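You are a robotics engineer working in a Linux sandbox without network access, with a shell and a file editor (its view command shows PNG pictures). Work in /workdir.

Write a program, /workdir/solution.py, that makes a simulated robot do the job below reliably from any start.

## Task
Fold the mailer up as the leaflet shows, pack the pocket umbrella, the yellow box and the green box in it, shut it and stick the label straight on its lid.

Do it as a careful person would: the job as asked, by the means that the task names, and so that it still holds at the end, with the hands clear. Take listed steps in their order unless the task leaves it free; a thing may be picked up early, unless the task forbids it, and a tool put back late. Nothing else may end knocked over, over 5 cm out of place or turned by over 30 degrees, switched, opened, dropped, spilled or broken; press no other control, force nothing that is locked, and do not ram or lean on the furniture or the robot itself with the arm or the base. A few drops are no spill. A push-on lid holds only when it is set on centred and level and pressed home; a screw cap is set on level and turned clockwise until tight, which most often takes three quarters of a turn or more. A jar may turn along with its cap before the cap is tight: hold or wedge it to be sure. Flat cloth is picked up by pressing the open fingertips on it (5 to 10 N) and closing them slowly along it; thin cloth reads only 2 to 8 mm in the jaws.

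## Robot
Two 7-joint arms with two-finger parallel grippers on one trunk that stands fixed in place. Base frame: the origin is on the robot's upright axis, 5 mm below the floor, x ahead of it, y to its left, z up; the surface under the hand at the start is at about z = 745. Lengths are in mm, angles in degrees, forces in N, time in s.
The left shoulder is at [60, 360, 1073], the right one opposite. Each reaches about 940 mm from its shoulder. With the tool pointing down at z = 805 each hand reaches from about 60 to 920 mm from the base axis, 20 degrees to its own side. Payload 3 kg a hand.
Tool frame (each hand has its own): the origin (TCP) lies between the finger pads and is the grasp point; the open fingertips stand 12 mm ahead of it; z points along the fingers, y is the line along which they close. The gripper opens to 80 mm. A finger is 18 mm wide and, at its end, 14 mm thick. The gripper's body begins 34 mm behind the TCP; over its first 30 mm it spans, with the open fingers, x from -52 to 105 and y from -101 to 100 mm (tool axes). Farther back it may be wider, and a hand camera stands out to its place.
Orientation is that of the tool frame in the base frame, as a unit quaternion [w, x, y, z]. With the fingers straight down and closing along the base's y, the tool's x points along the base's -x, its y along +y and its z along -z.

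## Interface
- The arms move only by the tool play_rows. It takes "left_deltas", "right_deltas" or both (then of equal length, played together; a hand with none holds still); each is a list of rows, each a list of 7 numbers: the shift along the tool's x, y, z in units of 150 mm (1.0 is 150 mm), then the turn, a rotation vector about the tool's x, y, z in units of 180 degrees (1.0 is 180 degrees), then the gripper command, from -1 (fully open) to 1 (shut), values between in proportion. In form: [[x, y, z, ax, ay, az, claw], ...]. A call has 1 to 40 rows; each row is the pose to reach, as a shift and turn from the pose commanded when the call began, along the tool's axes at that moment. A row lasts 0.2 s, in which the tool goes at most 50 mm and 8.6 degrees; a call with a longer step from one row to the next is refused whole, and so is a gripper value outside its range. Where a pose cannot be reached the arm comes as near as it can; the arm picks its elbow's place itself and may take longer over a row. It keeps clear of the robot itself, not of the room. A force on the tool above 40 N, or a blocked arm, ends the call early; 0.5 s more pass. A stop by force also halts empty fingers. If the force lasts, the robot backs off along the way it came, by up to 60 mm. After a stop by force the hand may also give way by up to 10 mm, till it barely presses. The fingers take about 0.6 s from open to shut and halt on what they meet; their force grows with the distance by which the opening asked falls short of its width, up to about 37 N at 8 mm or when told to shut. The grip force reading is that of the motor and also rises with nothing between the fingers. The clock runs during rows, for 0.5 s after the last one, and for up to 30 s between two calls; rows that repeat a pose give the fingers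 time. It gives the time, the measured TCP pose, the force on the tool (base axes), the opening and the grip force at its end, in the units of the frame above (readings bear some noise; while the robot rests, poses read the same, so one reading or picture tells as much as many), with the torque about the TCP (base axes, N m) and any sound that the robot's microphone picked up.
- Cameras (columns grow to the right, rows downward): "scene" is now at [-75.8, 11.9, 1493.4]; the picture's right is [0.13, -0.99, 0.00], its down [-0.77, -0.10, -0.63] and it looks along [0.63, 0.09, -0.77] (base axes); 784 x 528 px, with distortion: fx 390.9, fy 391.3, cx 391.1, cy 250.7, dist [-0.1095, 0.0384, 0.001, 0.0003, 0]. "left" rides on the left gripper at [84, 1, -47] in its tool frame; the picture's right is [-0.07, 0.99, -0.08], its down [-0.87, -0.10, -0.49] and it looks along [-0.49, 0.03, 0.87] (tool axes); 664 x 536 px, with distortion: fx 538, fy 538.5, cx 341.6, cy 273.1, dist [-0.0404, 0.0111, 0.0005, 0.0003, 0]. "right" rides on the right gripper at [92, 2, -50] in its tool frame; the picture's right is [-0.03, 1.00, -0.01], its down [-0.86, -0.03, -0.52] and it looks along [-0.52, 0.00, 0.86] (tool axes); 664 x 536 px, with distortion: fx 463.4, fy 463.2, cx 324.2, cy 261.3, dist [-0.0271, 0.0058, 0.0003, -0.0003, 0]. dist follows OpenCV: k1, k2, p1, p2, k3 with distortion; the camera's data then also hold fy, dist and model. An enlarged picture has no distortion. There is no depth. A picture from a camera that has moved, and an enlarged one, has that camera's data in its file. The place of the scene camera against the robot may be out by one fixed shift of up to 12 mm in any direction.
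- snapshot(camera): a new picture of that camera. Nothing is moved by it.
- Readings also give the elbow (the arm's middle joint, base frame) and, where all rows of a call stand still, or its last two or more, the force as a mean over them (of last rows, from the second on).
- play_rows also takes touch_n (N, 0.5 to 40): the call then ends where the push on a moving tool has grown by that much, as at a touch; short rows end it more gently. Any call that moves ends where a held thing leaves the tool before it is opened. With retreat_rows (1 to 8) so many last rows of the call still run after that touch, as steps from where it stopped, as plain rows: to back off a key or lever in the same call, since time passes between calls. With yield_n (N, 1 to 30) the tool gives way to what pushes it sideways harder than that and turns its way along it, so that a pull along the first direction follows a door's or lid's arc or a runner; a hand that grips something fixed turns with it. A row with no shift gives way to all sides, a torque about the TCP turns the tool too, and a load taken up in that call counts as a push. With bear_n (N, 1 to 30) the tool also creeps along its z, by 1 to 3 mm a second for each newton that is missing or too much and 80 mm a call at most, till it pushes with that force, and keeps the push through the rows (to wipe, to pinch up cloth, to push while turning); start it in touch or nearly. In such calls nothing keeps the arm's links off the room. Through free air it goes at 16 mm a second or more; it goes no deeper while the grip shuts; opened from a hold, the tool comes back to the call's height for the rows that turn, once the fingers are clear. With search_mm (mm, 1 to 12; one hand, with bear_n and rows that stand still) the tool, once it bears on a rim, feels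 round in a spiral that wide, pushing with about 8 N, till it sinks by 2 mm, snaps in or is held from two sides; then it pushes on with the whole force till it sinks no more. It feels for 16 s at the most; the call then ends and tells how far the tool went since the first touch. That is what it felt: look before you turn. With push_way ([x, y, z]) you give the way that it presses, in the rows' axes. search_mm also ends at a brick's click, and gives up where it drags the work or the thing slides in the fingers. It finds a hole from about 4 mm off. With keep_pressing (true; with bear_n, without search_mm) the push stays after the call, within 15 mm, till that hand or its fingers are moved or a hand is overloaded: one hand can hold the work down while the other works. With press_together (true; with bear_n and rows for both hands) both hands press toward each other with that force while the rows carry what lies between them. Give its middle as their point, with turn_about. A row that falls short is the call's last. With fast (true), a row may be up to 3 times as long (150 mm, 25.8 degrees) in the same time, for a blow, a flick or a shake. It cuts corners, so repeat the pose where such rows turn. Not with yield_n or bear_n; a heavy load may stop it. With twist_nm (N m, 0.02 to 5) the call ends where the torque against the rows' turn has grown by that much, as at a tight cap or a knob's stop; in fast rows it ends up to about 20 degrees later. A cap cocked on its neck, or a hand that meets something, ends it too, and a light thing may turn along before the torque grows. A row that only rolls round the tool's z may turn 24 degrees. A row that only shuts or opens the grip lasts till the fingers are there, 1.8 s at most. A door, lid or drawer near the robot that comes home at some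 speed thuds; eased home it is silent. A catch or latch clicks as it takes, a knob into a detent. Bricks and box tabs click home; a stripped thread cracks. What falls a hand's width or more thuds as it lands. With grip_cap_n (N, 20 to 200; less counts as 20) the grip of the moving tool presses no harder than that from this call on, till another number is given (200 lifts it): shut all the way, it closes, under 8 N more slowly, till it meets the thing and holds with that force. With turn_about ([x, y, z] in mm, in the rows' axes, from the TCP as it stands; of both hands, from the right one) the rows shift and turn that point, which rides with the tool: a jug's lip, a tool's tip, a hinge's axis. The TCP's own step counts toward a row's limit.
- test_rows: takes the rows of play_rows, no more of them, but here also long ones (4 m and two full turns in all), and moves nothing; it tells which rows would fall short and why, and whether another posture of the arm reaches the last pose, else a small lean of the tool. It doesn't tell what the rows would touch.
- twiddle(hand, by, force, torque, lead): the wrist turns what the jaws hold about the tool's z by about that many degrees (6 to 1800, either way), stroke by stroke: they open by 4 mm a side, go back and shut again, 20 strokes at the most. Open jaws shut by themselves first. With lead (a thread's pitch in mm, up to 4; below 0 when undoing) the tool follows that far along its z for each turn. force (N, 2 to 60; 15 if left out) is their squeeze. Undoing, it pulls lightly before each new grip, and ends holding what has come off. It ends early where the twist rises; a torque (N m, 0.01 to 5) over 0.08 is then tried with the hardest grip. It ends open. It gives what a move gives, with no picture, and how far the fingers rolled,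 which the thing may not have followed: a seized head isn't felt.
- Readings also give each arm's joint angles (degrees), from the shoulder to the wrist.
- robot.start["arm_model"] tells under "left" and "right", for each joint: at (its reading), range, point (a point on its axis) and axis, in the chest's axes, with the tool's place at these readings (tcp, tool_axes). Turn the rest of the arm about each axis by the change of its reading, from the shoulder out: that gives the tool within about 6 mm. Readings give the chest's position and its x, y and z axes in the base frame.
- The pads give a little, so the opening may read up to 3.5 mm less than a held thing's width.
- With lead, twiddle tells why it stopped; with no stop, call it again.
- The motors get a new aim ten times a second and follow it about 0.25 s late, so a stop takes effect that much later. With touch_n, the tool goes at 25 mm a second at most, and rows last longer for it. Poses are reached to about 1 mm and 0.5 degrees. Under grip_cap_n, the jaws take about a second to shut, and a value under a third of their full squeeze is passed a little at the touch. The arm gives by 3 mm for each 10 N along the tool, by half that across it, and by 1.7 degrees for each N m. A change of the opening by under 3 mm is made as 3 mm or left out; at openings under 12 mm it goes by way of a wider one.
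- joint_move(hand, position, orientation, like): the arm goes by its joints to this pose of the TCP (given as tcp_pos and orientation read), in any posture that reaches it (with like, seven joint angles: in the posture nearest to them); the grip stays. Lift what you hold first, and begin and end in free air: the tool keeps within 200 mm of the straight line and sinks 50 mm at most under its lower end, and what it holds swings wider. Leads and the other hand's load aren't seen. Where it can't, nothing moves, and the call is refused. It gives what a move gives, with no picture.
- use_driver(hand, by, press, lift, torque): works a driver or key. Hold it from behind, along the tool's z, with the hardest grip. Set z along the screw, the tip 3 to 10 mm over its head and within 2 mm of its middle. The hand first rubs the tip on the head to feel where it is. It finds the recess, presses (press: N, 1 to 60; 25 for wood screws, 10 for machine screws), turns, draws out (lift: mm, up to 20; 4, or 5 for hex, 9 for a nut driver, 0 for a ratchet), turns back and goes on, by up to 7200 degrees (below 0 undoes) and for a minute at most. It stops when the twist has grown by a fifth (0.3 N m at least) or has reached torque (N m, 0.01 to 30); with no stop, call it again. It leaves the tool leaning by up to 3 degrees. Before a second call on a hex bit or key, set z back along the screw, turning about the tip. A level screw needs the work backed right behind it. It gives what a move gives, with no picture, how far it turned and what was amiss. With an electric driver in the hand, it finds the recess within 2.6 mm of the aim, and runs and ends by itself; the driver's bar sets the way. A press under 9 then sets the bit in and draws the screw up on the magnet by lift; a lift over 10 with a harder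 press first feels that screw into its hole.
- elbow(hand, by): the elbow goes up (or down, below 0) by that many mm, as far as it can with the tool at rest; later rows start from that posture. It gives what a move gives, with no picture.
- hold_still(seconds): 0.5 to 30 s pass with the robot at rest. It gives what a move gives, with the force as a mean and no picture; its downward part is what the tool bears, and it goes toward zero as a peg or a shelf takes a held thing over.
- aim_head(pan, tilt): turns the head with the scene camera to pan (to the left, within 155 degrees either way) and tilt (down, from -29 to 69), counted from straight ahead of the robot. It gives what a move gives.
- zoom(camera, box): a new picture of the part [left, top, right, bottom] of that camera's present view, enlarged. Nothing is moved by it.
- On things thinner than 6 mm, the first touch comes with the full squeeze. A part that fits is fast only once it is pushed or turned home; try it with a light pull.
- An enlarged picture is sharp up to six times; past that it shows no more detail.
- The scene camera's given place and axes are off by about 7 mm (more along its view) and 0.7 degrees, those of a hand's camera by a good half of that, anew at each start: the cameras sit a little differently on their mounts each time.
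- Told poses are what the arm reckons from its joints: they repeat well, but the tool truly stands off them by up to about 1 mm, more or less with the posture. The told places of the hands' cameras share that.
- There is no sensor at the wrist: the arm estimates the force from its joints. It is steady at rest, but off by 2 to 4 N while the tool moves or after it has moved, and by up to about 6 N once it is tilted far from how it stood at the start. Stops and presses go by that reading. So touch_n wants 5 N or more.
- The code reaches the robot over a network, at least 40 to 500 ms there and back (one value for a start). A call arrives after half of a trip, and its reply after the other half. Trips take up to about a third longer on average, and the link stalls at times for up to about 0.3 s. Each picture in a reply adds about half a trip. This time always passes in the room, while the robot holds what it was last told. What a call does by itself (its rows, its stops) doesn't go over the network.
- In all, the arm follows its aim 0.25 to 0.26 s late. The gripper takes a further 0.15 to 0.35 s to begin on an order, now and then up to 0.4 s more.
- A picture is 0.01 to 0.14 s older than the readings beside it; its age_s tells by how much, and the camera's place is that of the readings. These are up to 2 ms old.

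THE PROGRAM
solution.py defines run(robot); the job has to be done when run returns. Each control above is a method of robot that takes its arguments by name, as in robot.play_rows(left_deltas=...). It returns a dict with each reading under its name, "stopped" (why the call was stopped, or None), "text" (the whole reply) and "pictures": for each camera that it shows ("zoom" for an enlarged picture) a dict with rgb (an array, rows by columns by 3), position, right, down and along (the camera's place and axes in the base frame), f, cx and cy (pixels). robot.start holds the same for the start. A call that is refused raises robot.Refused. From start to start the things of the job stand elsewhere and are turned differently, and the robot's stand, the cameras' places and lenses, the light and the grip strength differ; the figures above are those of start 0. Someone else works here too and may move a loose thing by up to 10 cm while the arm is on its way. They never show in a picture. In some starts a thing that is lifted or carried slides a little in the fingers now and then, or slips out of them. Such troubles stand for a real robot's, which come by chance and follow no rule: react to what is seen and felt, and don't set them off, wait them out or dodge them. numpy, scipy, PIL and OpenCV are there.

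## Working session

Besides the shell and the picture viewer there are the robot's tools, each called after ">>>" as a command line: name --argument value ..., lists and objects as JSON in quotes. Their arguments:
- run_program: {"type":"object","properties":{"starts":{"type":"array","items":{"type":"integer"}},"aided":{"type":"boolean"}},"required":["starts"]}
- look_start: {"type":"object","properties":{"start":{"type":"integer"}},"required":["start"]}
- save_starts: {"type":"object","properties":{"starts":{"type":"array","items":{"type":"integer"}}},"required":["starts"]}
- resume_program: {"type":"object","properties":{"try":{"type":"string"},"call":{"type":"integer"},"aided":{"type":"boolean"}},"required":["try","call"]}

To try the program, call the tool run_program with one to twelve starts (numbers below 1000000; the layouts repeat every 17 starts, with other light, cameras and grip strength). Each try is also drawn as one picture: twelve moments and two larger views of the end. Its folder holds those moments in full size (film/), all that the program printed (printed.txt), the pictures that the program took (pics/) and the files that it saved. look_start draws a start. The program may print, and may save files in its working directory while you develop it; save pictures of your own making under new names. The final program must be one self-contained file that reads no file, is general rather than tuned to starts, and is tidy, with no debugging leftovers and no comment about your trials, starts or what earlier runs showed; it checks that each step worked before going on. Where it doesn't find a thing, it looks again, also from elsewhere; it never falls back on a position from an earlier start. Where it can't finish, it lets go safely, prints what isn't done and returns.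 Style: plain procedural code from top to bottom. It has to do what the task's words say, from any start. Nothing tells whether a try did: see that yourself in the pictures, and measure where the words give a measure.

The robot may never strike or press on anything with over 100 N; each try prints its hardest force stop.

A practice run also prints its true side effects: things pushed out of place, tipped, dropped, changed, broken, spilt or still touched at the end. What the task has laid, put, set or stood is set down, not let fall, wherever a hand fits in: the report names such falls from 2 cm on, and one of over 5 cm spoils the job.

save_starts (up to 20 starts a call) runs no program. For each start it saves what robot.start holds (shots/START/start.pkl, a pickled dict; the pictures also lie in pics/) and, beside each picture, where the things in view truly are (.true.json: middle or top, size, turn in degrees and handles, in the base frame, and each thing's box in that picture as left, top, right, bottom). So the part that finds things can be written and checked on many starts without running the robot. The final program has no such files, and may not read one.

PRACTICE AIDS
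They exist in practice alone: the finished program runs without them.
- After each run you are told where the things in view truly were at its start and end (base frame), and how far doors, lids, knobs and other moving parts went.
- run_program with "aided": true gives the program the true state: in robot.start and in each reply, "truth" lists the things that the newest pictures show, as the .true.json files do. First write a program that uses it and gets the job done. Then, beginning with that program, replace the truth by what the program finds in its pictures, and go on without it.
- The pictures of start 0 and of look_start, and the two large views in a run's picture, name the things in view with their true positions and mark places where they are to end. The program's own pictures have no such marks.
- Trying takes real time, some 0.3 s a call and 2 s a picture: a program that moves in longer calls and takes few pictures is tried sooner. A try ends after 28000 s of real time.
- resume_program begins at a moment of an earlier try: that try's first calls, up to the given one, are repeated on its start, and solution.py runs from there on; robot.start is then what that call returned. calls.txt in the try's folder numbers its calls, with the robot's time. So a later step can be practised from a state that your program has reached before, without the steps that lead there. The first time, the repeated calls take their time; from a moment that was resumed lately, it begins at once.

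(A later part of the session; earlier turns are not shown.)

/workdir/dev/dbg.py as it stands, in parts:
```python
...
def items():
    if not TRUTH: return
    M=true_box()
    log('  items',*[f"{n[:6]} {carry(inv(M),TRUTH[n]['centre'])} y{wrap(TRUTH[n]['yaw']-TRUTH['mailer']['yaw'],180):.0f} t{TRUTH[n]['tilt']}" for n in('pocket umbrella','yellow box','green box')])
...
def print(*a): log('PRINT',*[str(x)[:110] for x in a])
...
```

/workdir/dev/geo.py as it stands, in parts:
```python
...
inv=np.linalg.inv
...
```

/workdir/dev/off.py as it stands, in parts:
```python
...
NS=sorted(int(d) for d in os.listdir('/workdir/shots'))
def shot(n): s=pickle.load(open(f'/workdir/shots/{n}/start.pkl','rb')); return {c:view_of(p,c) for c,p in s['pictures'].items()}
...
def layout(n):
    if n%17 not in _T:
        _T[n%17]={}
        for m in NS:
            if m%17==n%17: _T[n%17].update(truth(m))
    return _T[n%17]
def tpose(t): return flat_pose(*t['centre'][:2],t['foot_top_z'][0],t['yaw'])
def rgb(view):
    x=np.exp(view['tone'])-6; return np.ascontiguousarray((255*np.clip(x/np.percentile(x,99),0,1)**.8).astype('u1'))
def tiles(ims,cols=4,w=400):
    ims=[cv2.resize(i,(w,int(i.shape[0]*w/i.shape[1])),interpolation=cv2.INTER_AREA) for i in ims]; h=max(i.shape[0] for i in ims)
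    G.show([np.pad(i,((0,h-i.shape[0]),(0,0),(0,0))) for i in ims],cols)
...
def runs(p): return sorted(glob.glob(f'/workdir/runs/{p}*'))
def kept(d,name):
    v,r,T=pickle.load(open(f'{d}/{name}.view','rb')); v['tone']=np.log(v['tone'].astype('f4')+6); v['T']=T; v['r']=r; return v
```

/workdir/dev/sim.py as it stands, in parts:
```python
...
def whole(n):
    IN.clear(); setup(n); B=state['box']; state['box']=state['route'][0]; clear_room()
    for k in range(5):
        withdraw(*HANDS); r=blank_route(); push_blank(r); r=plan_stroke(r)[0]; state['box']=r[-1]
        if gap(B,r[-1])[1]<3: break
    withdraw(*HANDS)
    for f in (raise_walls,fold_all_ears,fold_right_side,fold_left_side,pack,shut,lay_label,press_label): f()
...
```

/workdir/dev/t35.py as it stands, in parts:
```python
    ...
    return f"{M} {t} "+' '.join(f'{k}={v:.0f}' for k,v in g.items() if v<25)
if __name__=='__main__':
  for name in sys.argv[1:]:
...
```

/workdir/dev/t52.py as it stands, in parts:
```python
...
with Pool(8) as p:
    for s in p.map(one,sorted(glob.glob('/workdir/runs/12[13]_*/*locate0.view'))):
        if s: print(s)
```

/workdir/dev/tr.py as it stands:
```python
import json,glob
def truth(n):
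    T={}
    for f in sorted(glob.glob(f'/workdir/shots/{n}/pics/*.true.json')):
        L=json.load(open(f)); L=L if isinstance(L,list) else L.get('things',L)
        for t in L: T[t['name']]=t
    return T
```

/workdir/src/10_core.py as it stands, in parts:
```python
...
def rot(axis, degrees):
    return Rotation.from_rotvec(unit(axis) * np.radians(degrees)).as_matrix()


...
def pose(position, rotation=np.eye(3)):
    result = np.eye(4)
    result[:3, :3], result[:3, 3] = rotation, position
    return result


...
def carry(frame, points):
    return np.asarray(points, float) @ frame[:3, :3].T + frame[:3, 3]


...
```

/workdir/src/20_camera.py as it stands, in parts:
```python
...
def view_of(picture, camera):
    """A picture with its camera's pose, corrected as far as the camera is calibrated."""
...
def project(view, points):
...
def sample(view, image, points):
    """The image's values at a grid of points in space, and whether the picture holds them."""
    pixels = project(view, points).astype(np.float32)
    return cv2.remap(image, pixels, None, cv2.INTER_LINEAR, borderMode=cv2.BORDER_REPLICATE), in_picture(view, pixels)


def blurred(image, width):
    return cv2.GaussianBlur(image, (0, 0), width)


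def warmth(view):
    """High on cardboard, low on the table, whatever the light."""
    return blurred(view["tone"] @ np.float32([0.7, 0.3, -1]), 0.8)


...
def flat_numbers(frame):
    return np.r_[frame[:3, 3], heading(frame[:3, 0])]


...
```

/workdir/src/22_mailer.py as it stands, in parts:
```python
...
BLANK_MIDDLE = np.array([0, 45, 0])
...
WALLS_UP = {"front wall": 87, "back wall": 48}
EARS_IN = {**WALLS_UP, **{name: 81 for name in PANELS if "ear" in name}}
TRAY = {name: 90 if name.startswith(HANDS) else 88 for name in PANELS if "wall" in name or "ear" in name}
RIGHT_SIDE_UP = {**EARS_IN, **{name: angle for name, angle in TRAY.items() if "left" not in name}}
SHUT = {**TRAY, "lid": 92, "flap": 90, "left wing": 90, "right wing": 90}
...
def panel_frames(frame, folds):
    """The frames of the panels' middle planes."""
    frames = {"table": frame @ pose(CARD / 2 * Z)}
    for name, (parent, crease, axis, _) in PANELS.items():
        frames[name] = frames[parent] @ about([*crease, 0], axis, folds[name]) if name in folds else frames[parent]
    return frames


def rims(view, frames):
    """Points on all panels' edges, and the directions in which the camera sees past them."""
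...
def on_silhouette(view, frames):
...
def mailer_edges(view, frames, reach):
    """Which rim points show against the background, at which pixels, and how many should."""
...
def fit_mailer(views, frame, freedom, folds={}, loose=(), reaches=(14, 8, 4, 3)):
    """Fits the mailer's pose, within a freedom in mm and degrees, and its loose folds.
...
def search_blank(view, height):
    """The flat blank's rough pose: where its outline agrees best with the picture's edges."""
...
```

>>> run_program --starts '[243]' --aided true

```text
start 243: the program ran to its end; ended at 457 s after 220 calls; force stops 0; side effects: um box front is still touched; picture: runs/148_start243/film.png
truly, at the start (base frame, mm): mailer middle [593.0, 94.0, 734.0], turned 141.0 degrees; pocket umbrella middle [637.0, 312.0, 746.0], turned -77.0 degrees; mailer inside top [590.0, 91.0, 736.0], turned 141.0 degrees; yellow box middle [490.0, 294.0, 744.0], turned -143.0 degrees; green box middle [586.0, -468.0, 746.0], turned -23.0 degrees; label middle [758.0, -387.0, 808.0], turned -117.0 degrees; mailer right front ear middle [550.0, 243.0, 734.0], turned to -0.0 degrees (shut 90.0, open 0.0); mailer right wall top middle [464.0, 197.0, 734.0], turned to 0.0 degrees (shut 90.0, open 0.0); mailer right outer wall middle [490.0, 177.0, 734.0], turned to 0.0 degrees (shut 90.0, open 0.0); mailer right inner wall middle [440.0, 217.0, 734.0], turned to 0.0 degrees (shut 90.0, open 0.0); mailer front wall middle [649.0, 164.0, 734.0], turned to 0.0 degrees (shut 90.0, open 0.0); mailer left lid wing middle [567.0, -118.0, 734.0], turned to 0.0 degrees (shut 90.0, open 0.0); mailer right back ear middle [438.0, 104.0, 734.0], turned to 0.0 degrees (shut 90.0, open 0.0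); mailer left back ear middle [636.0, -55.0, 734.0], turned to 0.0 degrees (shut 90.0, open 0.0); mailer tuck flap middle [426.0, -112.0, 734.0], turned to -0.0 degrees (shut 90.0, open 0.0); mailer lid middle [480.0, -46.0, 734.0], turned to -0.0 degrees (shut 90.0, open 0.0)
truly, at the end (base frame, mm): mailer middle [518.0, -4.0, 735.0], turned -90.0 degrees; pocket umbrella middle [730.0, 341.0, 746.0], turned -70.0 degrees; mailer inside top [522.0, -4.0, 737.0], turned -90.0 degrees; yellow box middle [482.0, 438.0, 744.0], turned -143.0 degrees; green box middle [557.0, -518.0, 746.0], turned -23.0 degrees; mailer right front ear middle [482.0, -107.0, 765.0], turned to 82.0 degrees (shut 90.0, open 0.0); mailer front wall middle [456.0, -4.0, 765.0], turned to 86.8 degrees (shut 90.0, open 0.0); mailer left front ear middle [483.0, 100.0, 765.0], turned to 81.8 degrees (shut 90.0, open 0.0); mailer right outer wall middle [518.0, -134.0, 748.0], turned to 25.0 degrees (shut 90.0, open 0.0); mailer right wall top middle [518.0, -163.0, 761.0], turned to 1.1 degrees (shut 90.0, open 0.0); mailer left outer wall middle [519.0, 129.0, 735.0], turned to 0.4 degrees (shut 90.0, open 0.0); mailer right inner wall middle [518.0, -191.0, 776.0], turned to 1.2 degrees (shut 90.0, open 0.0); mailer left inner wall middle [519.0, 193.0, 736.0], turned to -0.0 degrees (shut 90.0, open 0.0); mailer back wall middle [598.0, -4.0, 758.0], turned to 53.1 degrees (shut 90.0, open 0.0); mailer left lid wing middle [653.0, 109.0, 829.0], turned to 0.1 degrees (shut 90.0, open 0.0); mailer right lid wing middle [652.0, -117.0, 829.0], turned to 0.5 degrees (shut 90.0, open 0.0)
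truly, parts that move: mailer right front ear turns from 90 (shut) to 0 (open) degrees: -0 at the start, -0 to 158 on the way, 82 at the end; mailer right wall top turns from 90 (shut) to 0 (open) degrees: 0 at the start, 0 to 7.3 on the way, 1.1 at the end; mailer right outer wall turns from 90 (shut) to 0 (open) degrees: 0 at the start, -0.8 to 73.2 on the way, 25 at the end; mailer right inner wall turns from 90 (shut) to 0 (open) degrees: 0 at the start, 0 to 6.5 on the way, 1.2 at the end; mailer front wall turns from 90 (shut) to 0 (open) degrees: 0 at the start, 0 to 89.5 on the way, 86.8 at the end; mailer left lid wing turns from 90 (shut) to 0 (open) degrees: 0 at the start, 0 to 0.1 on the way, 0.1 at the end; mailer right back ear turns from 90 (shut) to 0 (open) degrees: 0 at the start, 0 to 155.9 on the way, 78.2 at the end; mailer left back ear turns from 90 (shut) to 0 (open) degrees: 0 at the start, 0 to 158 on the way, 81.8 at the end
```

```bash
cd /workdir && tail -22 runs/148_start243/log.txt | cut -c1-260; ls runs/148_start243/*.view; cat > dev/t90.py <<'E'
exec(open('/workdir/dev/off.py').read())
d=runs('148')[0]
for f in sorted(glob.glob(d+'/*inspect0.view'))[-6:]:
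    v=kept(d,os.path.basename(f)[:-5]); T=v['T']
    print(os.path.basename(f),{n[7:]:t['now'] for n,t in T.items() if 'now' in t and n[7:] in('back wall','lid','tuck flap','front wall','left back ear')})
E
python3 dev/t90.py
```

```text
#29 cal [592.  94. 141.] 0 err [ 0.4  0.6  0.1 -0.1]
[38 survey]  #76 park l e[61.6  0.5] F[-1  0  2] g30.9[  0  35   0 112  -1  31 -74] stopped in row 4 (left hand): the held thing left  
PRINT Trying again: the left arm stopped: stopped in row 4 (left hand): the held thing left the tool; the commanded 
again pocket umbrella
[110 clear_room] #114 blank [592.  94. 141.] 0.71 err [0.5 0.5 0.1 0. ]
#127 blank [514. 106. 180.] 0.68 err [ 0.   0.3  0.1 -0.5]
#141 blank [515.  73. -90.] 0.71 err [ 0.5  0.3  0.1 -0.5]
[141 turn_blank] insp pinch [-74.2  -0.4  16.6] [-1.  -2.2  3.4] 2.7 [3]
insp pinch [-74.4  -1.   16.6] [-0.5  1.1  1.6] 2.9 [84, 49]
[156 raise_walls] insp down [1.9 0.4]
insp 0.39 [-0.2  1.3  0.4] [0.2 0.9 0.4] [48]
[183 fold_all_ears] insp tipped 44 9
insp down [1.4 0.6]
insp 0.48 [-1.2  2.4  0.3] [-1.   0.9 -0.7] [47, 35]
insp 0.39 [ 0.8  1.7 -0.3] [-0.2  1.3 -0.3] [47]
insp 0.15 [0. 0. 0.] [-0.2  0.6 -1. ] [81]
insp 0.4 [-0.2  1.4 -0.3] [-0.4  0.9 -0.3] [51]
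insp 0.15 [0. 0. 0.] [-0.4  0.6 -1. ] [81]
insp 0.38 [ 0.2  1.1 -0.3] [-0.2  0.6 -0.3] [50]
insp 0.15 [0. 0. 0.] [-0.2  0.6 -1. ] [81]
EXC Trouble('the back wall does not stay up') [('run', 1855), ('steps', 1832), ('fold_right_side', 1370), ('stand_walls', 1303)]
#220 pic 11exc b=53.2 f=86.8 feL=81.9 feR=82.0 H1R=25.0 ('at', [0, 0, 0], 1)
runs/148_start243/01moved0.view
runs/148_start243/02inspect0.view
runs/148_start243/03tipped0.view
runs/148_start243/04inspect0.view
runs/148_start243/05inspect0.view
runs/148_start243/06inspect0.view
runs/148_start243/07inspect0.view
runs/148_start243/08inspect0.view
runs/148_start243/09inspect0.view
runs/148_start243/10inspect0.view
runs/148_start243/11exc0.view
05inspect0.view {'front wall': 86.8, 'left back ear': 81.6, 'tuck flap': 0.0, 'lid': -0.1, 'back wall': 49.8}
06inspect0.view {'front wall': 87.9, 'left back ear': 86.5, 'tuck flap': 0.0, 'lid': -0.1, 'back wall': 49.8}
07inspect0.view {'front wall': 86.8, 'left back ear': 81.8, 'tuck flap': 0.0, 'lid': -0.1, 'back wall': 52.9}
08inspect0.view {'front wall': 88.0, 'left back ear': 86.7, 'tuck flap': 0.0, 'lid': -0.1, 'back wall': 52.9}
09inspect0.view {'front wall': 86.8, 'left back ear': 81.8, 'tuck flap': 0.0, 'lid': -0.1, 'back wall': 52.8}
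10inspect0.view {'front wall': 87.9, 'left back ear': 87.2, 'tuck flap': 0.0, 'lid': -0.1, 'back wall': 52.8}
```

```bash
cd /workdir && cat > dev/t91.py <<'E'
exec(open('/workdir/dev/off.py').read())
d=runs('148')[0]; ims=[]
for nm in('05inspect0','06inspect0'):
    v=kept(d,nm); T=v['T']; st=v['state']
    t=T['mailer']; TB=pose([*t['centre'][:2],t['foot_top_z'][0]],rot(Z,t['yaw']))
    for k in('mailer lid','mailer tuck flap'):
        p=carry(inv(TB),T[k]['centre']); print(k,np.degrees(np.arctan2(p[2]-1.5,p[1]-61.6)))
    folds={**EARS_IN,"right outer wall":25}
    if nm[1]=='6': folds['back wall']=85
    F,fo,s=fit_mailer([v],st['box'],np.array([1,1,0,0,0,.3])*(0 if nm[1]=='6' else 10),folds,['back wall']); print(fo['back wall'],s)
    fr=panel_frames(F,fo); e=mailer_edges(v,fr,8); pts,_=rims(v,fr); ex=on_silhouette(v,fr)
    for k,w in enumerate((warmth(v),blurred(v['tone']@np.float32([1,-1,0]),.8))):
        lo,hi=np.percentile(w,[2,98]); im=np.ascontiguousarray(np.repeat((255*np.clip((w-lo)/(hi-lo),0,1)).astype('u1')[...,None],3,2))
        if k==0:
            for p in project(v,pts[ex]): cv2.circle(im,tuple(p.astype(int)),1,(0,255,0),-1)
            for p in e[1]: cv2.circle(im,tuple(p.astype(int)),2,(255,0,0),-1)
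        ims.append(im)
    print(st['tint'])
tiles(ims,2,700)
E
python3 dev/t91.py; grep -n "def table_tint" -B2 -A25 src/24*
```

```text
mailer lid 48.78236464962545
mailer tuck flap 0.14295324506825174
47.10562528874242 0.3904494382022472
{'scene': array([ 0.1,  0.1, -0.2], dtype=float32), 'left': array([ 0.1,  0.1, -0.2], dtype=float32), 'right': array([ 0.2,  0.1, -0.2], dtype=float32)}
mailer lid 48.40482736586398
mailer tuck flap 0.14135289265742548
80.80670070986872 0.14739884393063585
{'scene': array([ 0.1,  0.1, -0.2], dtype=float32), 'left': array([ 0.1,  0.1, -0.2], dtype=float32), 'right': array([ 0.2,  0.1, -0.2], dtype=float32)}
34-
35-
36:def table_tint(view):
37-    """The colour that the bare table has in this camera."""
38-    tones = view["tone"][table_top(view)]
39-    tint = np.median(tones[tones[:, 2] > np.percentile(tones[:, 2], 40)], 0)
40-    return tint - tint.mean()
41-
42-
43-def colour_of(view, name):
44-    """How much each pixel looks like this thing; 1 is about half way from the table's colour to the thing's."""
45-    red, green, blue = np.moveaxis(blurred(view["tone"], 0.8) - state["tint"][view["camera"]], 2, 0)
46-    if name == "yellow box":
47-        return ((red + green) / 2 - blue) / 0.52
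48-    if name == "green box":
49-        return (green - red) / 0.29 * (green > blue - 0.05)
50-    return (blue - red + 0.6 * (np.percentile(green[table_top(view)], 70) - green)) / 0.5
51-
52-
53-def patches(view, name, level):
54-    """The convex outlines, in pixels, of the patches on the table that have this thing's colour."""
55-    top = table_top(view)
56-    if not top.any():
57-        return []
58-    coloured = cv2.morphologyEx(((colour_of(view, name) > level) & top).astype(np.uint8), cv2.MORPH_OPEN, np.ones((3, 3)))
59-    joined = cv2.morphologyEx(coloured, cv2.MORPH_CLOSE, np.ones((5, 5)))
60-    contours = cv2.findContours(joined, cv2.RETR_EXTERNAL, cv2.CHAIN_APPROX_SIMPLE)[0]
61-    return [cv2.convexHull(contour)[:, 0] for contour in contours]
```

View /workdir/pics/v.png

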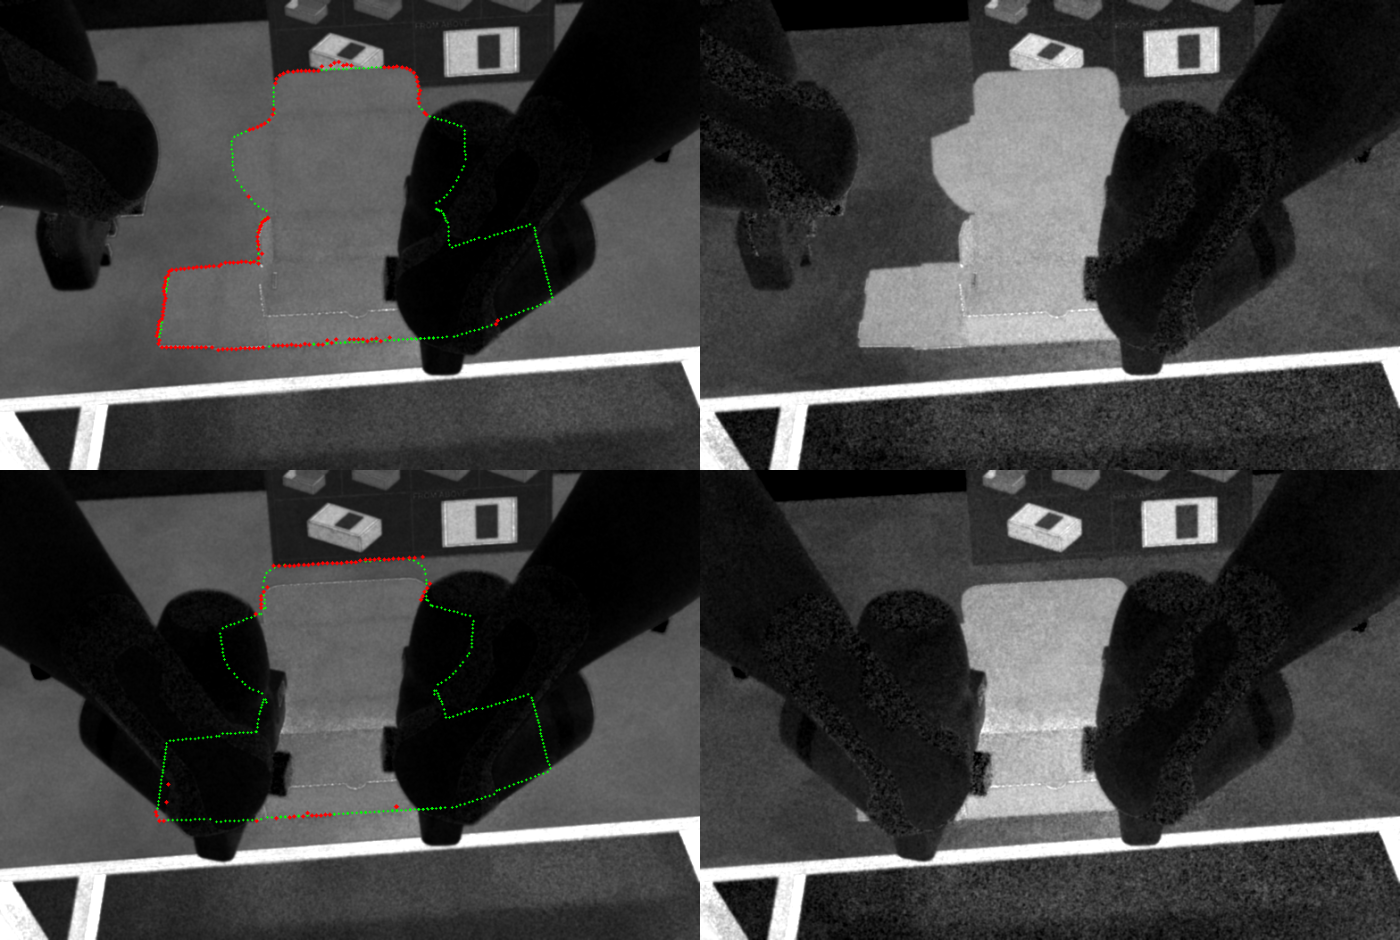

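```bash
cd /workdir && ls runs/147_start241/pics | head -8; ls runs/147_start241; cat dev/tr.py; cat > dev/t92.py <<'E'
exec(open('/workdir/dev/off.py').read())
np.set_printoptions(precision=2,suppress=True,linewidth=200)
print(NS)
rows=[]
for n in NS:
    v=shot(n)['scene']; t=truth(n).get('mailer') or layout(n)['mailer']; TB=tpose(t)
    fr=panel_frames(TB,{}); pts,out=rims(v,fr); ex=on_silhouette(v,fr)
    tone=blurred(v['tone'],1.0)
    a=sample(v,tone,pts[ex]+out[ex]*np.array([[[-22.]],[[22.]]]))[0]
    card,tab=np.median(a,1); 
    ch=lambda c:np.array([c[0]-c[1],c[1]-c[2]])
    rows.append(np.r_[n,n%17,ch(card),ch(tab),ch(card)-ch(tab),(card-tab)@[.7,.3,-1]])
rows=np.array(rows); print(rows[np.argsort(rows[:,-1])][:20]); print(rows[np.argsort(rows[:,6])][:8]); print(rows.min(0),rows.max(0),rows.mean(0),sep='\n')
np.save('dev/chroma.npy',rows)
E
python3 dev/t92.py
```

```text
000_left.json
000_left.png
000_right.json
000_right.png
000_scene.json
000_scene.png
005_scene.json
005_scene.png
calls.txt
film
film.png
pics
printed.txt
solution.py
import json,glob
def truth(n):
    T={}
    for f in sorted(glob.glob(f'/workdir/shots/{n}/pics/*.true.json')):
        L=json.load(open(f)); L=L if isinstance(L,list) else L.get('things',L)
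        for t in L: T[t['name']]=t
    return T
[0, 1, 2, 3, 4, 5, 6, 7, 8, 9, 10, 11, 12, 13, 14, 15, 16, 17, 19, 28, 34, 35, 36, 37, 38, 39, 40, 41, 42, 43, 44, 45, 46, 47, 48, 49, 50, 51, 52, 53, 54, 55, 56, 57, 58, 59, 60, 61, 62, 63, 64, 65, 66, 67, 68, 69, 70, 71, 72, 73, 1011]
[[73.    5.    0.28  0.24  0.15  0.37  0.13 -0.13 -0.04]
 [62.   11.    0.19  0.29  0.18  0.27  0.01  0.02  0.03]
 [43.    9.    0.12  0.28  0.04  0.26  0.07  0.02  0.07]
 [ 2.    2.    0.09  0.09  0.06  0.04  0.03  0.05  0.07]
 [56.    5.    0.09  0.15  0.04  0.11  0.05  0.04  0.08]
 [45.   11.    0.12  0.28  0.03  0.25  0.09  0.03  0.09]
 [ 8.    8.    0.16  0.25  0.01  0.27  0.15 -0.02  0.09]
 [61.   10.    0.23  0.18  0.1   0.17  0.13  0.    0.09]
 [40.    6.    0.22  0.15  0.16  0.09  0.06  0.06  0.09]
 [46.   12.    0.13  0.25  0.08  0.18  0.05  0.07  0.1 ]
 [11.   11.    0.22  0.17  0.07  0.16  0.14  0.01  0.11]
 [28.   11.    0.16  0.3   0.07  0.24  0.08  0.06  0.12]
 [36.    2.    0.11  0.2   0.02  0.14  0.09  0.06  0.13]
 [15.   15.    0.19  0.22  0.1   0.16  0.09  0.07  0.13]
 [55.    4.    0.19  0.26  0.07  0.2   0.12  0.05  0.14]
 [65.   14.    0.13  0.23  0.05  0.15  0.08  0.08  0.14]
 [10.   10.    0.17  0.13  0.08  0.05  0.09  0.08  0.14]
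 [ 9.    9.    0.12  0.24  0.05  0.15  0.07  0.1   0.15]
 [47.   13.    0.03  0.11 -0.   -0.01  0.04  0.12  0.15]
 [53.    2.    0.14  0.24  0.05  0.15  0.09  0.09  0.15]]
[[62.   11.    0.19  0.29  0.18  0.27  0.01  0.02  0.03]
 [ 2.    2.    0.09  0.09  0.06  0.04  0.03  0.05  0.07]
 [47.   13.    0.03  0.11 -0.   -0.01  0.04  0.12  0.15]
 [ 0.    0.    0.15  0.33  0.11  0.2   0.04  0.14  0.17]
 [46.   12.    0.13  0.25  0.08  0.18  0.05  0.07  0.1 ]
 [ 7.    7.    0.23  0.24  0.18  0.04  0.05  0.19  0.23]
 [56.    5.    0.09  0.15  0.04  0.11  0.05  0.04  0.08]
 [34.    0.    0.13  0.31  0.07  0.16  0.05  0.15  0.19]]
[ 0.    0.   -0.01  0.06 -0.08 -0.03  0.01 -0.13 -0.04]
[1011.     16.      0.28    0.42    0.18    0.37    0.17    0.27    0.33]
[54.93  7.28  0.16  0.24  0.06  0.14  0.1   0.1   0.17]
```

```bash
cd /workdir && cat > dev/t93.py <<'E'
exec(open('/workdir/dev/off.py').read())
ims=[]
for n in (73,62,2,56):
    v=shot(n)['scene']; t=truth(n).get('mailer') or layout(n)['mailer']; TB=tpose(t)
    c=project(v,carry(TB,BLANK_MIDDLE)).astype(int); sl=np.s_[max(c[1]-120,0):c[1]+120,max(c[0]-170,0):c[0]+170]
    ims.append(rgb(v)[sl])
    for w in(warmth(v),blurred(v['tone']@np.float32([1,-1,0]),.8)):
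        w=w[sl]; m=np.median(w); ims.append(np.ascontiguousarray(np.repeat((255*np.clip((w-m)/.5+.5,0,1)).astype('u1')[...,None],3,2)))
tiles(ims,3,420)
E
python3 dev/t93.py
```

```text
(no output)
```

View /workdir/pics/v.png

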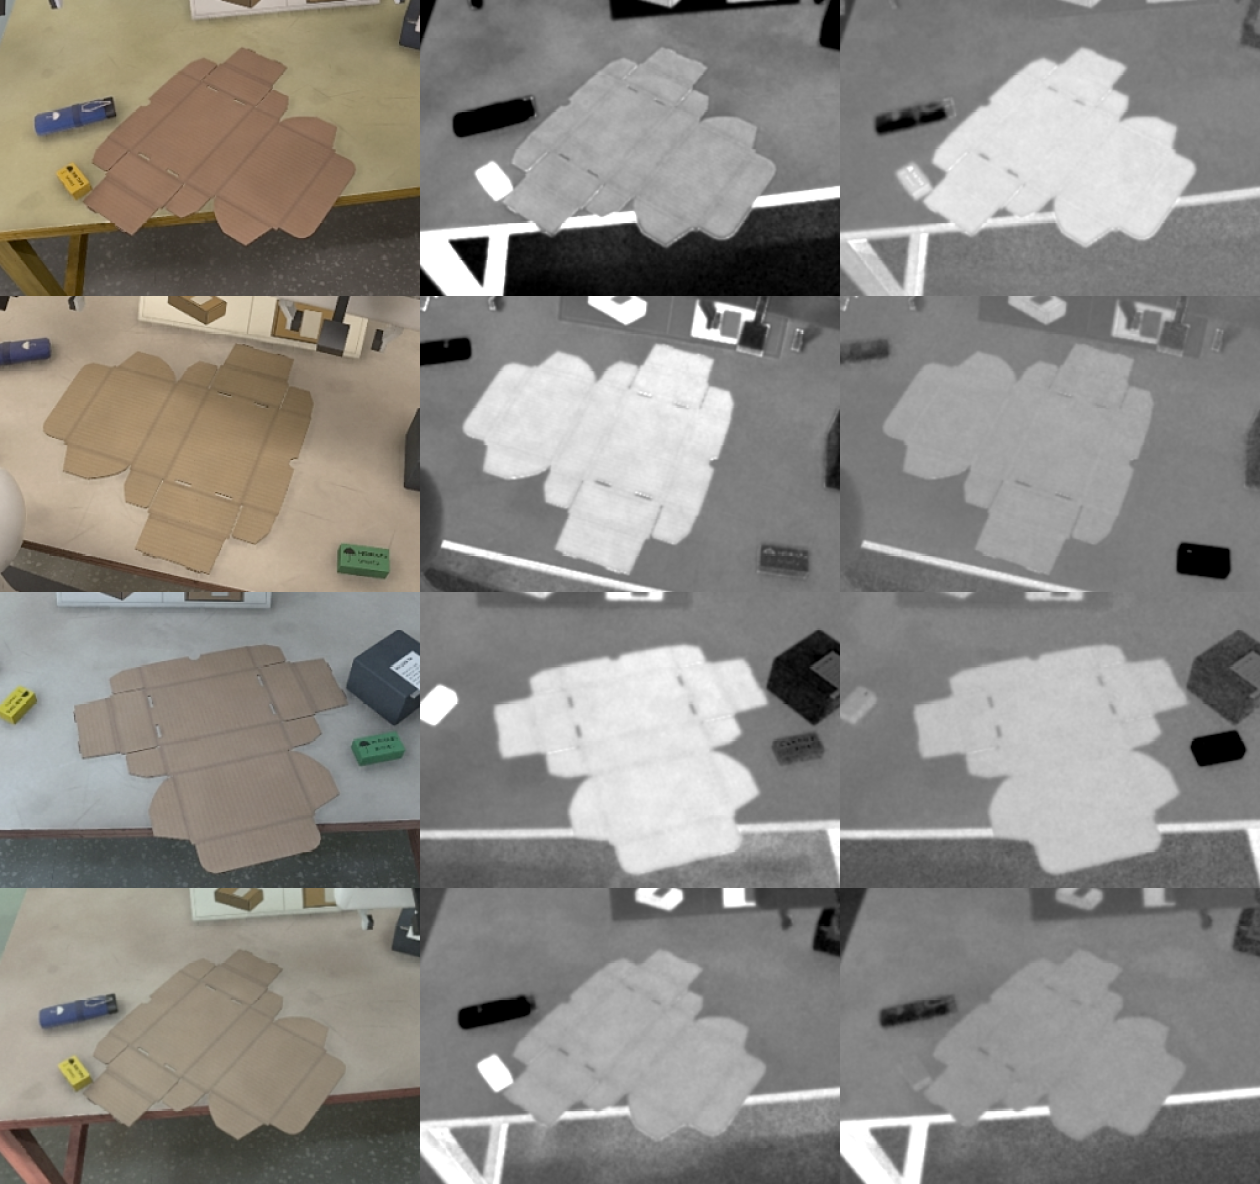

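```bash
cd /workdir && cat runs/147_start241/pics/000_scene.json | head -c 600; echo; nproc; cat > dev/t94.py <<'E'
exec(open('/workdir/dev/off.py').read())
import json,re
from multiprocessing import Pool
np.set_printoptions(precision=2,suppress=True,linewidth=200)
def load(f):
    p=json.load(open(f[:-4]+'.json')); p['rgb']=np.array(Image.open(f).convert('RGB')); return view_of(p,'scene')
F={}
for f in sorted(glob.glob('/workdir/shots/*/pics/*scene.png')): F[int(f.split('/')[3])]=f
for f in sorted(glob.glob('/workdir/runs/1*_start*/pics/005_scene.png')):
    if os.path.exists(f.replace('005_scene','006_zoom')): F[int(re.search(r'start(\d+)',f)[1])]=f
def warmth(view): return blurred(view["tone"] @ np.float32([1.3,-.6,-.7]), 0.8)
def one(n):
    v=load(F[n]); r=search_blank(v,740)
    B,_,s=fit_mailer([v],r,[20,20,20,0,0,5])
    tone=blurred(v['tone'],.8)
    card=sample(v,tone,carry(B,np.stack(np.broadcast_arrays(np.arange(-80,81,4.)[:,None],np.arange(-100,220,4.),0),-1)))[0].reshape(-1,3)
    fr=panel_frames(B,{}); pts,out=rims(v,fr); ex=on_silhouette(v,fr)
    tab=sample(v,tone,pts[ex]+out[ex]*np.array([[[10.]],[[14.]]]))[0].reshape(-1,3)
    ch=lambda c:np.stack([c[:,0]-c[:,1],c[:,1]-c[:,2]],1)
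    c,t=np.median(ch(card),0),np.median(ch(tab),0); dd=np.diff(ch(card),axis=0); dd=dd[norm(dd,axis=1)<.06]; C=np.cov(dd.T)/2
    return np.r_[n,s,c,t,c-t,np.sqrt(np.diag(C))*100,C[0,1]/np.sqrt(C[0,0]*C[1,1])]
if __name__=='__main__':
    cv2.setNumThreads(1)
    with Pool(4) as p: rows=np.array(p.map(one,sorted(F)))
    np.save('dev/chroma.npy',rows); print(len(rows)); d=rows[:,6:8]
    print(rows[np.argsort(d@[.7,1])][:10]); print(rows[np.argsort(d[:,0])][:6]); print(rows[np.argsort(rows[:,1])][:4]); print(rows.mean(0))
    for a,b in((.7,1),(1,.8),(1.1,.7),(1.2,.6),(1.3,.5),(1.3,.7),(1.4,.4),(1.5,.2),(1.6,0)):
        c=d@[a,b]; nz=np.sqrt((a*rows[:,8])**2+(b*rows[:,9])**2+2*a*b*rows[:,8]*rows[:,9]*rows[:,10])/100
        print(a,b,np.sort(c)[:5],c.mean().round(2),'noise',np.round(nz.mean(),4),np.sort(c/nz)[:5])
E
OMP_NUM_THREADS=1 python3 dev/t94.py
```

```text
{"position": [-75.3, -5.1, 1493.3], "right": [-0.0585, -0.9983, 0.0], "down": [-0.7749, 0.0454, -0.6304], "along": [0.6293, -0.0369, -0.7762], "f": 454.4, "cx": 385.9, "cy": 274.1, "fy": 455.4, "dist": [-0.1168, 0.0245, 0.0013, 0.0014, 0], "model": "radial", "age_s": 0.09}
2
131
[[243.     0.56   0.2    0.22   0.07   0.25   0.13  -0.03   0.42   0.5   -0.27]
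 [121.     0.81   0.11   0.21  -0.03   0.25   0.14  -0.04   0.69   0.8   -0.31]
 [ 43.     0.85   0.12   0.28   0.04   0.25   0.08   0.02   0.17   0.31   0.02]
 [ 73.     0.54   0.28   0.24   0.09   0.3    0.19  -0.05   0.27   0.35  -0.06]
 [  8.     0.89   0.16   0.26   0.01   0.27   0.14  -0.01   0.51   0.68  -0.29]
 [251.     0.57   0.16   0.2    0.07   0.17   0.09   0.03   0.2    0.29  -0.27]
 [ 56.     0.55   0.09   0.15   0.03   0.1    0.06   0.06   0.25   0.28  -0.21]
 [ 45.     0.92   0.12   0.28   0.03   0.25   0.09   0.04   0.41   0.56  -0.3 ]
 [218.     0.65   0.15   0.16   0.09   0.1    0.06   0.06   0.17   0.2   -0.28]
 [231.     0.78   0.14   0.2   -0.01   0.2    0.15   0.     0.5    0.61  -0.32]]
[[248.     0.79   0.18   0.27   0.16   0.12   0.02   0.15   0.23   0.33  -0.18]
 [236.     0.9    0.11   0.36   0.07   0.17   0.04   0.18   0.34   0.51  -0.22]
 [247.     0.79   0.18   0.24   0.13   0.06   0.05   0.18   0.37   0.51  -0.3 ]
 [218.     0.65   0.15   0.16   0.09   0.1    0.06   0.06   0.17   0.2   -0.28]
 [ 56.     0.55   0.09   0.15   0.03   0.1    0.06   0.06   0.25   0.28  -0.21]
 [  0.     0.74   0.17   0.34   0.11   0.2    0.06   0.14   0.3    0.49  -0.14]]
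[[ 73.     0.54   0.28   0.24   0.09   0.3    0.19  -0.05   0.27   0.35  -0.06]
 [ 56.     0.55   0.09   0.15   0.03   0.1    0.06   0.06   0.25   0.28  -0.21]
 [126.     0.55   0.25   0.17   0.12   0.09   0.13   0.08   0.29   0.35  -0.16]
 [243.     0.56   0.2    0.22   0.07   0.25   0.13  -0.03   0.42   0.5   -0.27]]
[130.48   0.76   0.17   0.25   0.06   0.14   0.12   0.11   0.32   0.43  -0.17]
0.7 1 [0.06 0.06 0.08 0.08 0.09] 0.19 noise 0.0045 [ 7.54 11.35 13.07 17.7  18.19]
1 0.8 [0.1  0.1  0.1  0.11 0.11] 0.2 noise 0.0042 [13.9  20.84 21.18 23.35 23.35]
1.1 0.7 [0.1  0.11 0.11 0.12 0.12] 0.21 noise 0.0042 [15.94 23.51 23.92 24.   24.72]
1.2 0.6 [0.1  0.11 0.12 0.12 0.13] 0.21 noise 0.0042 [17.54 22.95 24.59 25.51 25.96]
1.3 0.5 [0.1  0.11 0.11 0.12 0.13] 0.21 noise 0.0043 [18.68 21.84 23.24 24.84 25.16]
1.3 0.7 [0.12 0.12 0.13 0.14 0.14] 0.23 noise 0.0047 [17.11 23.18 24.93 25.34 25.51]
1.4 0.4 [0.09 0.1  0.1  0.13 0.13] 0.21 noise 0.0045 [19.4  20.43 21.68 23.41 23.41]
1.5 0.2 [0.07 0.1  0.1  0.1  0.11] 0.2 noise 0.0047 [17.64 18.74 19.81 19.96 19.97]
1.6 0 [0.04 0.07 0.09 0.09 0.09] 0.19 noise 0.0051 [10.6  12.51 14.2  14.91 15.88]
```

```bash
cd /workdir && for k in inspect locate tipped; do echo $k $(ls runs/1[34]*/*$k*.view 2>/dev/null | wc -l); done; grep -n "locate_mailer\|inspect(\|find_blank\|share" src/[4-9]* src/35*| cut -c1-190; cat > dev/t95.py <<'E'
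exec(open('/workdir/dev/off.py').read())
import json,re
from multiprocessing import Pool
np.set_printoptions(precision=2,suppress=True,linewidth=200)
def load(f):
    p=json.load(open(f[:-4]+'.json')); p['rgb']=np.array(Image.open(f).convert('RGB')); return view_of(p,'scene')
F={}
for f in sorted(glob.glob('/workdir/runs/1*_start*/pics/005_scene.png')):
    if os.path.exists(f.replace('005_scene','006_zoom')): F[int(re.search(r'start(\d+)',f)[1])]=f
AX=[None]
def warmth(view): return blurred(view["tone"] @ np.float32(AX[0]), 0.8)
def one(n):
    v=load(F[n]); z=load(F[n].replace('005_scene','006_zoom')); o=[]
    for ax in([.7,.3,-1],[1.2,-.6,-.6]):
        AX[0]=ax; r=search_blank(v,745); B,_,s=fit_mailer([z],r,[20,20,20,0,0,5]); o.append((B,s))
    return np.r_[n,o[0][1],o[1][1],flat_numbers(inv(o[0][0])@o[1][0])]
if __name__=='__main__':
    cv2.setNumThreads(1)
    with Pool(2) as p: r=np.array(p.map(one,sorted(F)))
    print(len(r),r.mean(0),r.std(0),r.min(0),r.max(0),sep='\n'); print(r[np.argsort(r[:,1])][:4]); print(r[np.argsort(r[:,2])][:4])
E
OMP_NUM_THREADS=1 python3 dev/t95.py
```

```text
inspect 135
locate 198
tipped 54
src/40_start.py:169:        state["box"], share = find_blank()
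src/40_start.py:170:        check_box("blank", share)
src/40_start.py:171:        if share < 0.45:
src/50_fold.py:162:        if inspect({**folds, door: 25}, ["back wall", door])[door] > 15:
src/50_fold.py:194:        inspect(folds, ["back wall"])
src/50_fold.py:196:        if inspect({**folds, "back wall": 85}, ["back wall"], 0)["back wall"] > 85 - 2 * attempt:
src/50_fold.py:256:    inspect(WALLS_UP, ["back wall"])
src/60_pack.py:57:        inside = locate_mailer({**TRAY, "lid": -15}, ["lid"])[1]
src/70_shut.py:117:    folds = locate_mailer({**TRAY, **folds}, ["lid"])[0]
src/70_shut.py:133:        showing = locate_mailer(SHUT)[1]
src/80_label.py:25:    label, share = label_on_feeder(views + [look(hand)], feeder)
src/80_label.py:26:    check_label(label, share)
src/80_label.py:27:    if share < 0.3:
src/80_label.py:46:        label, share = fit_label([view], aim(hand) @ inv(planned), [5, 5, 0, 5])
src/80_label.py:47:        keep('held', [view]); log('held', round(share, 2), flat_numbers(planned @ inv(aim(hand)) @ label))
src/80_label.py:48:        if share > 0.25:
src/80_label.py:79:    label, share = fit_label([view], state["box"] @ LABEL_SPOT, [10, 10, 0, 5])
src/80_label.py:80:    keep('laid', [view]); check_label(label, share)
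src/80_label.py:81:    if share < 0.5:
82
[169.09   0.85   0.86  -0.    -0.01  -0.     0.  ]
[81.46  0.1   0.1   0.11  0.28  0.27  0.01]
[ 4.    0.14  0.14 -0.5  -2.21 -0.52 -0.03]
[255.     0.96   0.96   0.43   0.53   1.96   0.08]
[[ 14.     0.14   0.14   0.08  -2.21   1.96   0.08]
 [243.     0.58   0.75  -0.5    0.05   0.1    0.05]
 [228.     0.68   0.68   0.22  -0.17  -0.19   0.01]
 [218.     0.73   0.72  -0.06  -0.26   0.27  -0.01]]
[[ 14.     0.14   0.14   0.08  -2.21   1.96   0.08]
 [228.     0.68   0.68   0.22  -0.17  -0.19   0.01]
 [218.     0.73   0.72  -0.06  -0.26   0.27  -0.01]
 [102.     0.73   0.72  -0.05   0.11  -0.11   0.  ]]
```

```bash
cd /workdir && ls -d runs/1*_start14; sed -n 110,136p src/70_shut*; cat > dev/t96.py <<'E'
exec(open('/workdir/dev/off.py').read())
from multiprocessing import Pool
np.set_printoptions(precision=2,suppress=True,linewidth=200)
AX=[None]
def warmth(view): return blurred(view["tone"] @ np.float32(AX[0]), 0.8)
J=[]
for d in runs('1[34]'):
    I=sorted(glob.glob(d+'/*inspect0.view'))
    if len(I) in(4,8):
        for k,f in enumerate(I): J.append((f,k if k<4 else 2+k%2))
    for f in sorted(glob.glob(d+'/*locate0.view')): J.append((f,4))
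def one(j):
    f,k=j; v=kept(os.path.dirname(f),os.path.basename(f)[:-5]); B=v['state']['box']; o=[]; T=v['T']
    E={**EARS_IN,"right outer wall":25}; fr=np.array([10,10,0,0,0,3])
    if k==4:
        if not T or 'mailer lid' not in T: return None
        lid=T['mailer lid']['now']
        if lid>85: a=([15,15,0,0,0,5],SHUT,(),(25,14,8,4,3)); k=5
        elif lid<0: a=([15,15,0,0,0,5],{**TRAY,'lid':-15},['lid'],(25,14,8,4,3))
        else: return None
    else: a=[(fr,WALLS_UP,['back wall']),(fr,E,['back wall','right outer wall']),(fr,E,['back wall']),(fr*0,{**E,'back wall':85},['back wall'])][k]
    for ax in([.7,.3,-1],[1.2,-.6,-.6]):
        AX[0]=ax; o.append(fit_mailer([v],B,*a))
    ang=[x[1][a[2][-1]] if a[2] else 0 for x in o]
    return np.r_[k,J.index(j),o[0][2],o[1][2],flat_numbers(inv(o[0][0])@o[1][0])[[0,1,3]],ang]
if __name__=='__main__':
    cv2.setNumThreads(1)
    with Pool(2) as p: R=np.array([x for x in p.map(one,J) if x is not None])
    for k in range(6):
        r=R[R[:,0]==k]; print('kind',k,len(r)); print(np.array([r.mean(0),r.min(0),r.max(0)])[:,2:])
        for x in r:
            if max(abs(x[4:6]))>1.2 or abs(x[7]-x[8])>2 or x[3]<x[2]-.06: print('  ',J[int(x[1])][0][14:],x[2:])
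E
OMP_NUM_THREADS=1 python3 dev/t96.py
```

```text
runs/111_start14
runs/119_start14
runs/120_start14
    home = (inv(state["box"]) @ measured("right"))[2, 3] < 80
    glide("right", [up(aim("right"), 40), at("right", 230, -60, 150, 270)])
    glide("left", [back(aim("left"), 60), at("left", 230, 0, 150, 330)])
    return home


def lid_angle(folds):
    folds = locate_mailer({**TRAY, **folds}, ["lid"])[0]
    return folds["lid"] + folds["back wall"] - 90


def shut():
    creased = {"flap": 57, "left wing": 50, "right wing": 50}
    withdraw(*HANDS)
    lid = lid_angle({"lid": -25})
    crease_flap(lid)
    crease_wings(lid)
    withdraw(*HANDS)
    lower_by_wings(lid_angle({**creased, "lid": lid}))
    withdraw(*HANDS)
    for attempt in range(3):
        home = tuck_flap(lid_angle({**SHUT, "lid": 45, "flap": 57}))
        withdraw(*HANDS)
        showing = locate_mailer(SHUT)[1]
        if home and not showing:
            return
    raise Trouble("the lid did not stay shut")
kind 0 2
[[ 0.5   0.6  -0.05 -0.01  0.02 48.33 48.52]
 [ 0.39  0.59 -0.07 -0.04  0.01 47.84 48.15]
 [ 0.6   0.6  -0.02  0.01  0.02 48.83 48.88]]
kind 1 2
[[ 0.56  0.62  0.06  0.09  0.05 17.27 17.15]
 [ 0.48  0.61 -0.01 -0.02  0.01 -0.15 -0.05]
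 [ 0.63  0.63  0.12  0.19  0.09 34.69 34.36]]
kind 2 4
[[ 0.41  0.54 -0.01  0.23  0.08 49.24 50.  ]
 [ 0.38  0.49 -0.13 -0.03  0.01 47.11 47.77]
 [ 0.49  0.56  0.04  0.62  0.17 50.53 51.72]]
kind 3 4
[[ 0.15  0.27  0.    0.    0.   74.43 80.88]
 [ 0.15  0.16  0.    0.    0.   55.4  55.62]
 [ 0.15  0.32  0.    0.    0.   80.81 89.4 ]]
   148_start243/06inspect0.view [ 0.15  0.32  0.    0.    0.   80.81 89.4 ]
   148_start243/08inspect0.view [ 0.15  0.31  0.    0.    0.   80.81 89.16]
   148_start243/10inspect0.view [ 0.15  0.29  0.    0.    0.   80.72 89.34]
kind 4 136
[[  0.7    0.7   -0.01  -0.01   0.   -16.69 -16.67]
 [  0.5    0.52  -0.14  -0.1   -0.06 -24.83 -24.8 ]
 [  0.8    0.79   0.06   0.07   0.04   2.73   2.75]]
   143_start229/15locate0.view [  0.55   0.54   0.    -0.03   0.01 -15.07 -11.02]
kind 5 24
[[ 0.54  0.54 -0.   -0.03  0.01  0.    0.  ]
 [ 0.46  0.5  -0.06 -0.39 -0.04  0.    0.  ]
 [ 0.59  0.57  0.09  0.06  0.32  0.    0.  ]]
```

```bash
cd /workdir && python3 - <<'E'
s=open('dev/t96.py').read()
s=s.replace("if len(I) in(4,8):","if len(I)==5:").replace("k if k<4 else 2+k%2","k if k<4 else 6").replace("    for f in sorted(glob.glob(d+'/*locate0.view')): J.append((f,4))\n","")
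s=s.replace("    else: a=[(fr","    elif k==6: k=4; a=(fr,{**RIGHT_SIDE_UP,'left outer wall':25},['back wall','left outer wall'])\n    else: a=[(fr").replace("range(6)","range(5)")
s+='''    v=kept('/workdir/runs/143_start229','15locate0'); print({n:t['now'] for n,t in v['T'].items() if n[7:] in('lid','back wall')}); ims=[]
    for ax in([.7,.3,-1],[1.2,-.6,-.6]):
        AX[0]=ax; F,fo,s=fit_mailer([v],v['state']['box'],[15,15,0,0,0,5],{**TRAY,'lid':-15},['lid'],(25,14,8,4,3))
        fr=panel_frames(F,fo); e=mailer_edges(v,fr,8); pts,_=rims(v,fr); ex=on_silhouette(v,fr); w=warmth(v)
        lo,hi=np.percentile(w,[2,98]); im=np.ascontiguousarray(np.repeat((255*np.clip((w-lo)/(hi-lo),0,1)).astype('u1')[...,None],3,2))
        for p in project(v,pts[ex]): cv2.circle(im,tuple(p.astype(int)),1,(0,255,0),-1)
        for p in e[1]: cv2.circle(im,tuple(p.astype(int)),2,(255,0,0),-1)
        ims.append(im)
    tiles(ims,2,600)
'''
open('dev/t97.py','w').write(s)
E
OMP_NUM_THREADS=1 python3 dev/t97.py
```

```text
kind 0 24
[[ 0.62  0.62 -0.02 -0.   -0.   49.47 49.52]
 [ 0.57  0.57 -0.11 -0.08 -0.02 46.33 46.51]
 [ 0.66  0.66  0.1   0.09  0.01 51.54 51.45]]
kind 1 24
[[ 0.64  0.64 -0.02 -0.   -0.01 33.42 33.45]
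 [ 0.61  0.6  -0.13 -0.08 -0.03 31.56 31.57]
 [ 0.69  0.7   0.11  0.11  0.01 34.6  34.61]]
kind 2 24
[[ 0.55  0.56 -0.   -0.03 -0.01 47.7  47.82]
 [ 0.49  0.5  -0.1  -0.13 -0.08 44.58 44.7 ]
 [ 0.62  0.62  0.11  0.09  0.04 51.15 51.21]]
kind 3 24
[[ 0.28  0.28 -0.   -0.    0.   88.72 88.72]
 [ 0.15  0.15 -0.   -0.   -0.   87.35 87.35]
 [ 0.35  0.37  0.    0.    0.   90.27 90.28]]
kind 4 24
[[ 0.53  0.53  0.02 -0.01  0.   32.32 32.35]
 [ 0.47  0.48 -0.11 -0.1  -0.03 31.39 31.42]
 [ 0.61  0.6   0.22  0.07  0.04 33.47 33.45]]
{'mailer back wall': 89.2, 'mailer lid': -21.9}
```

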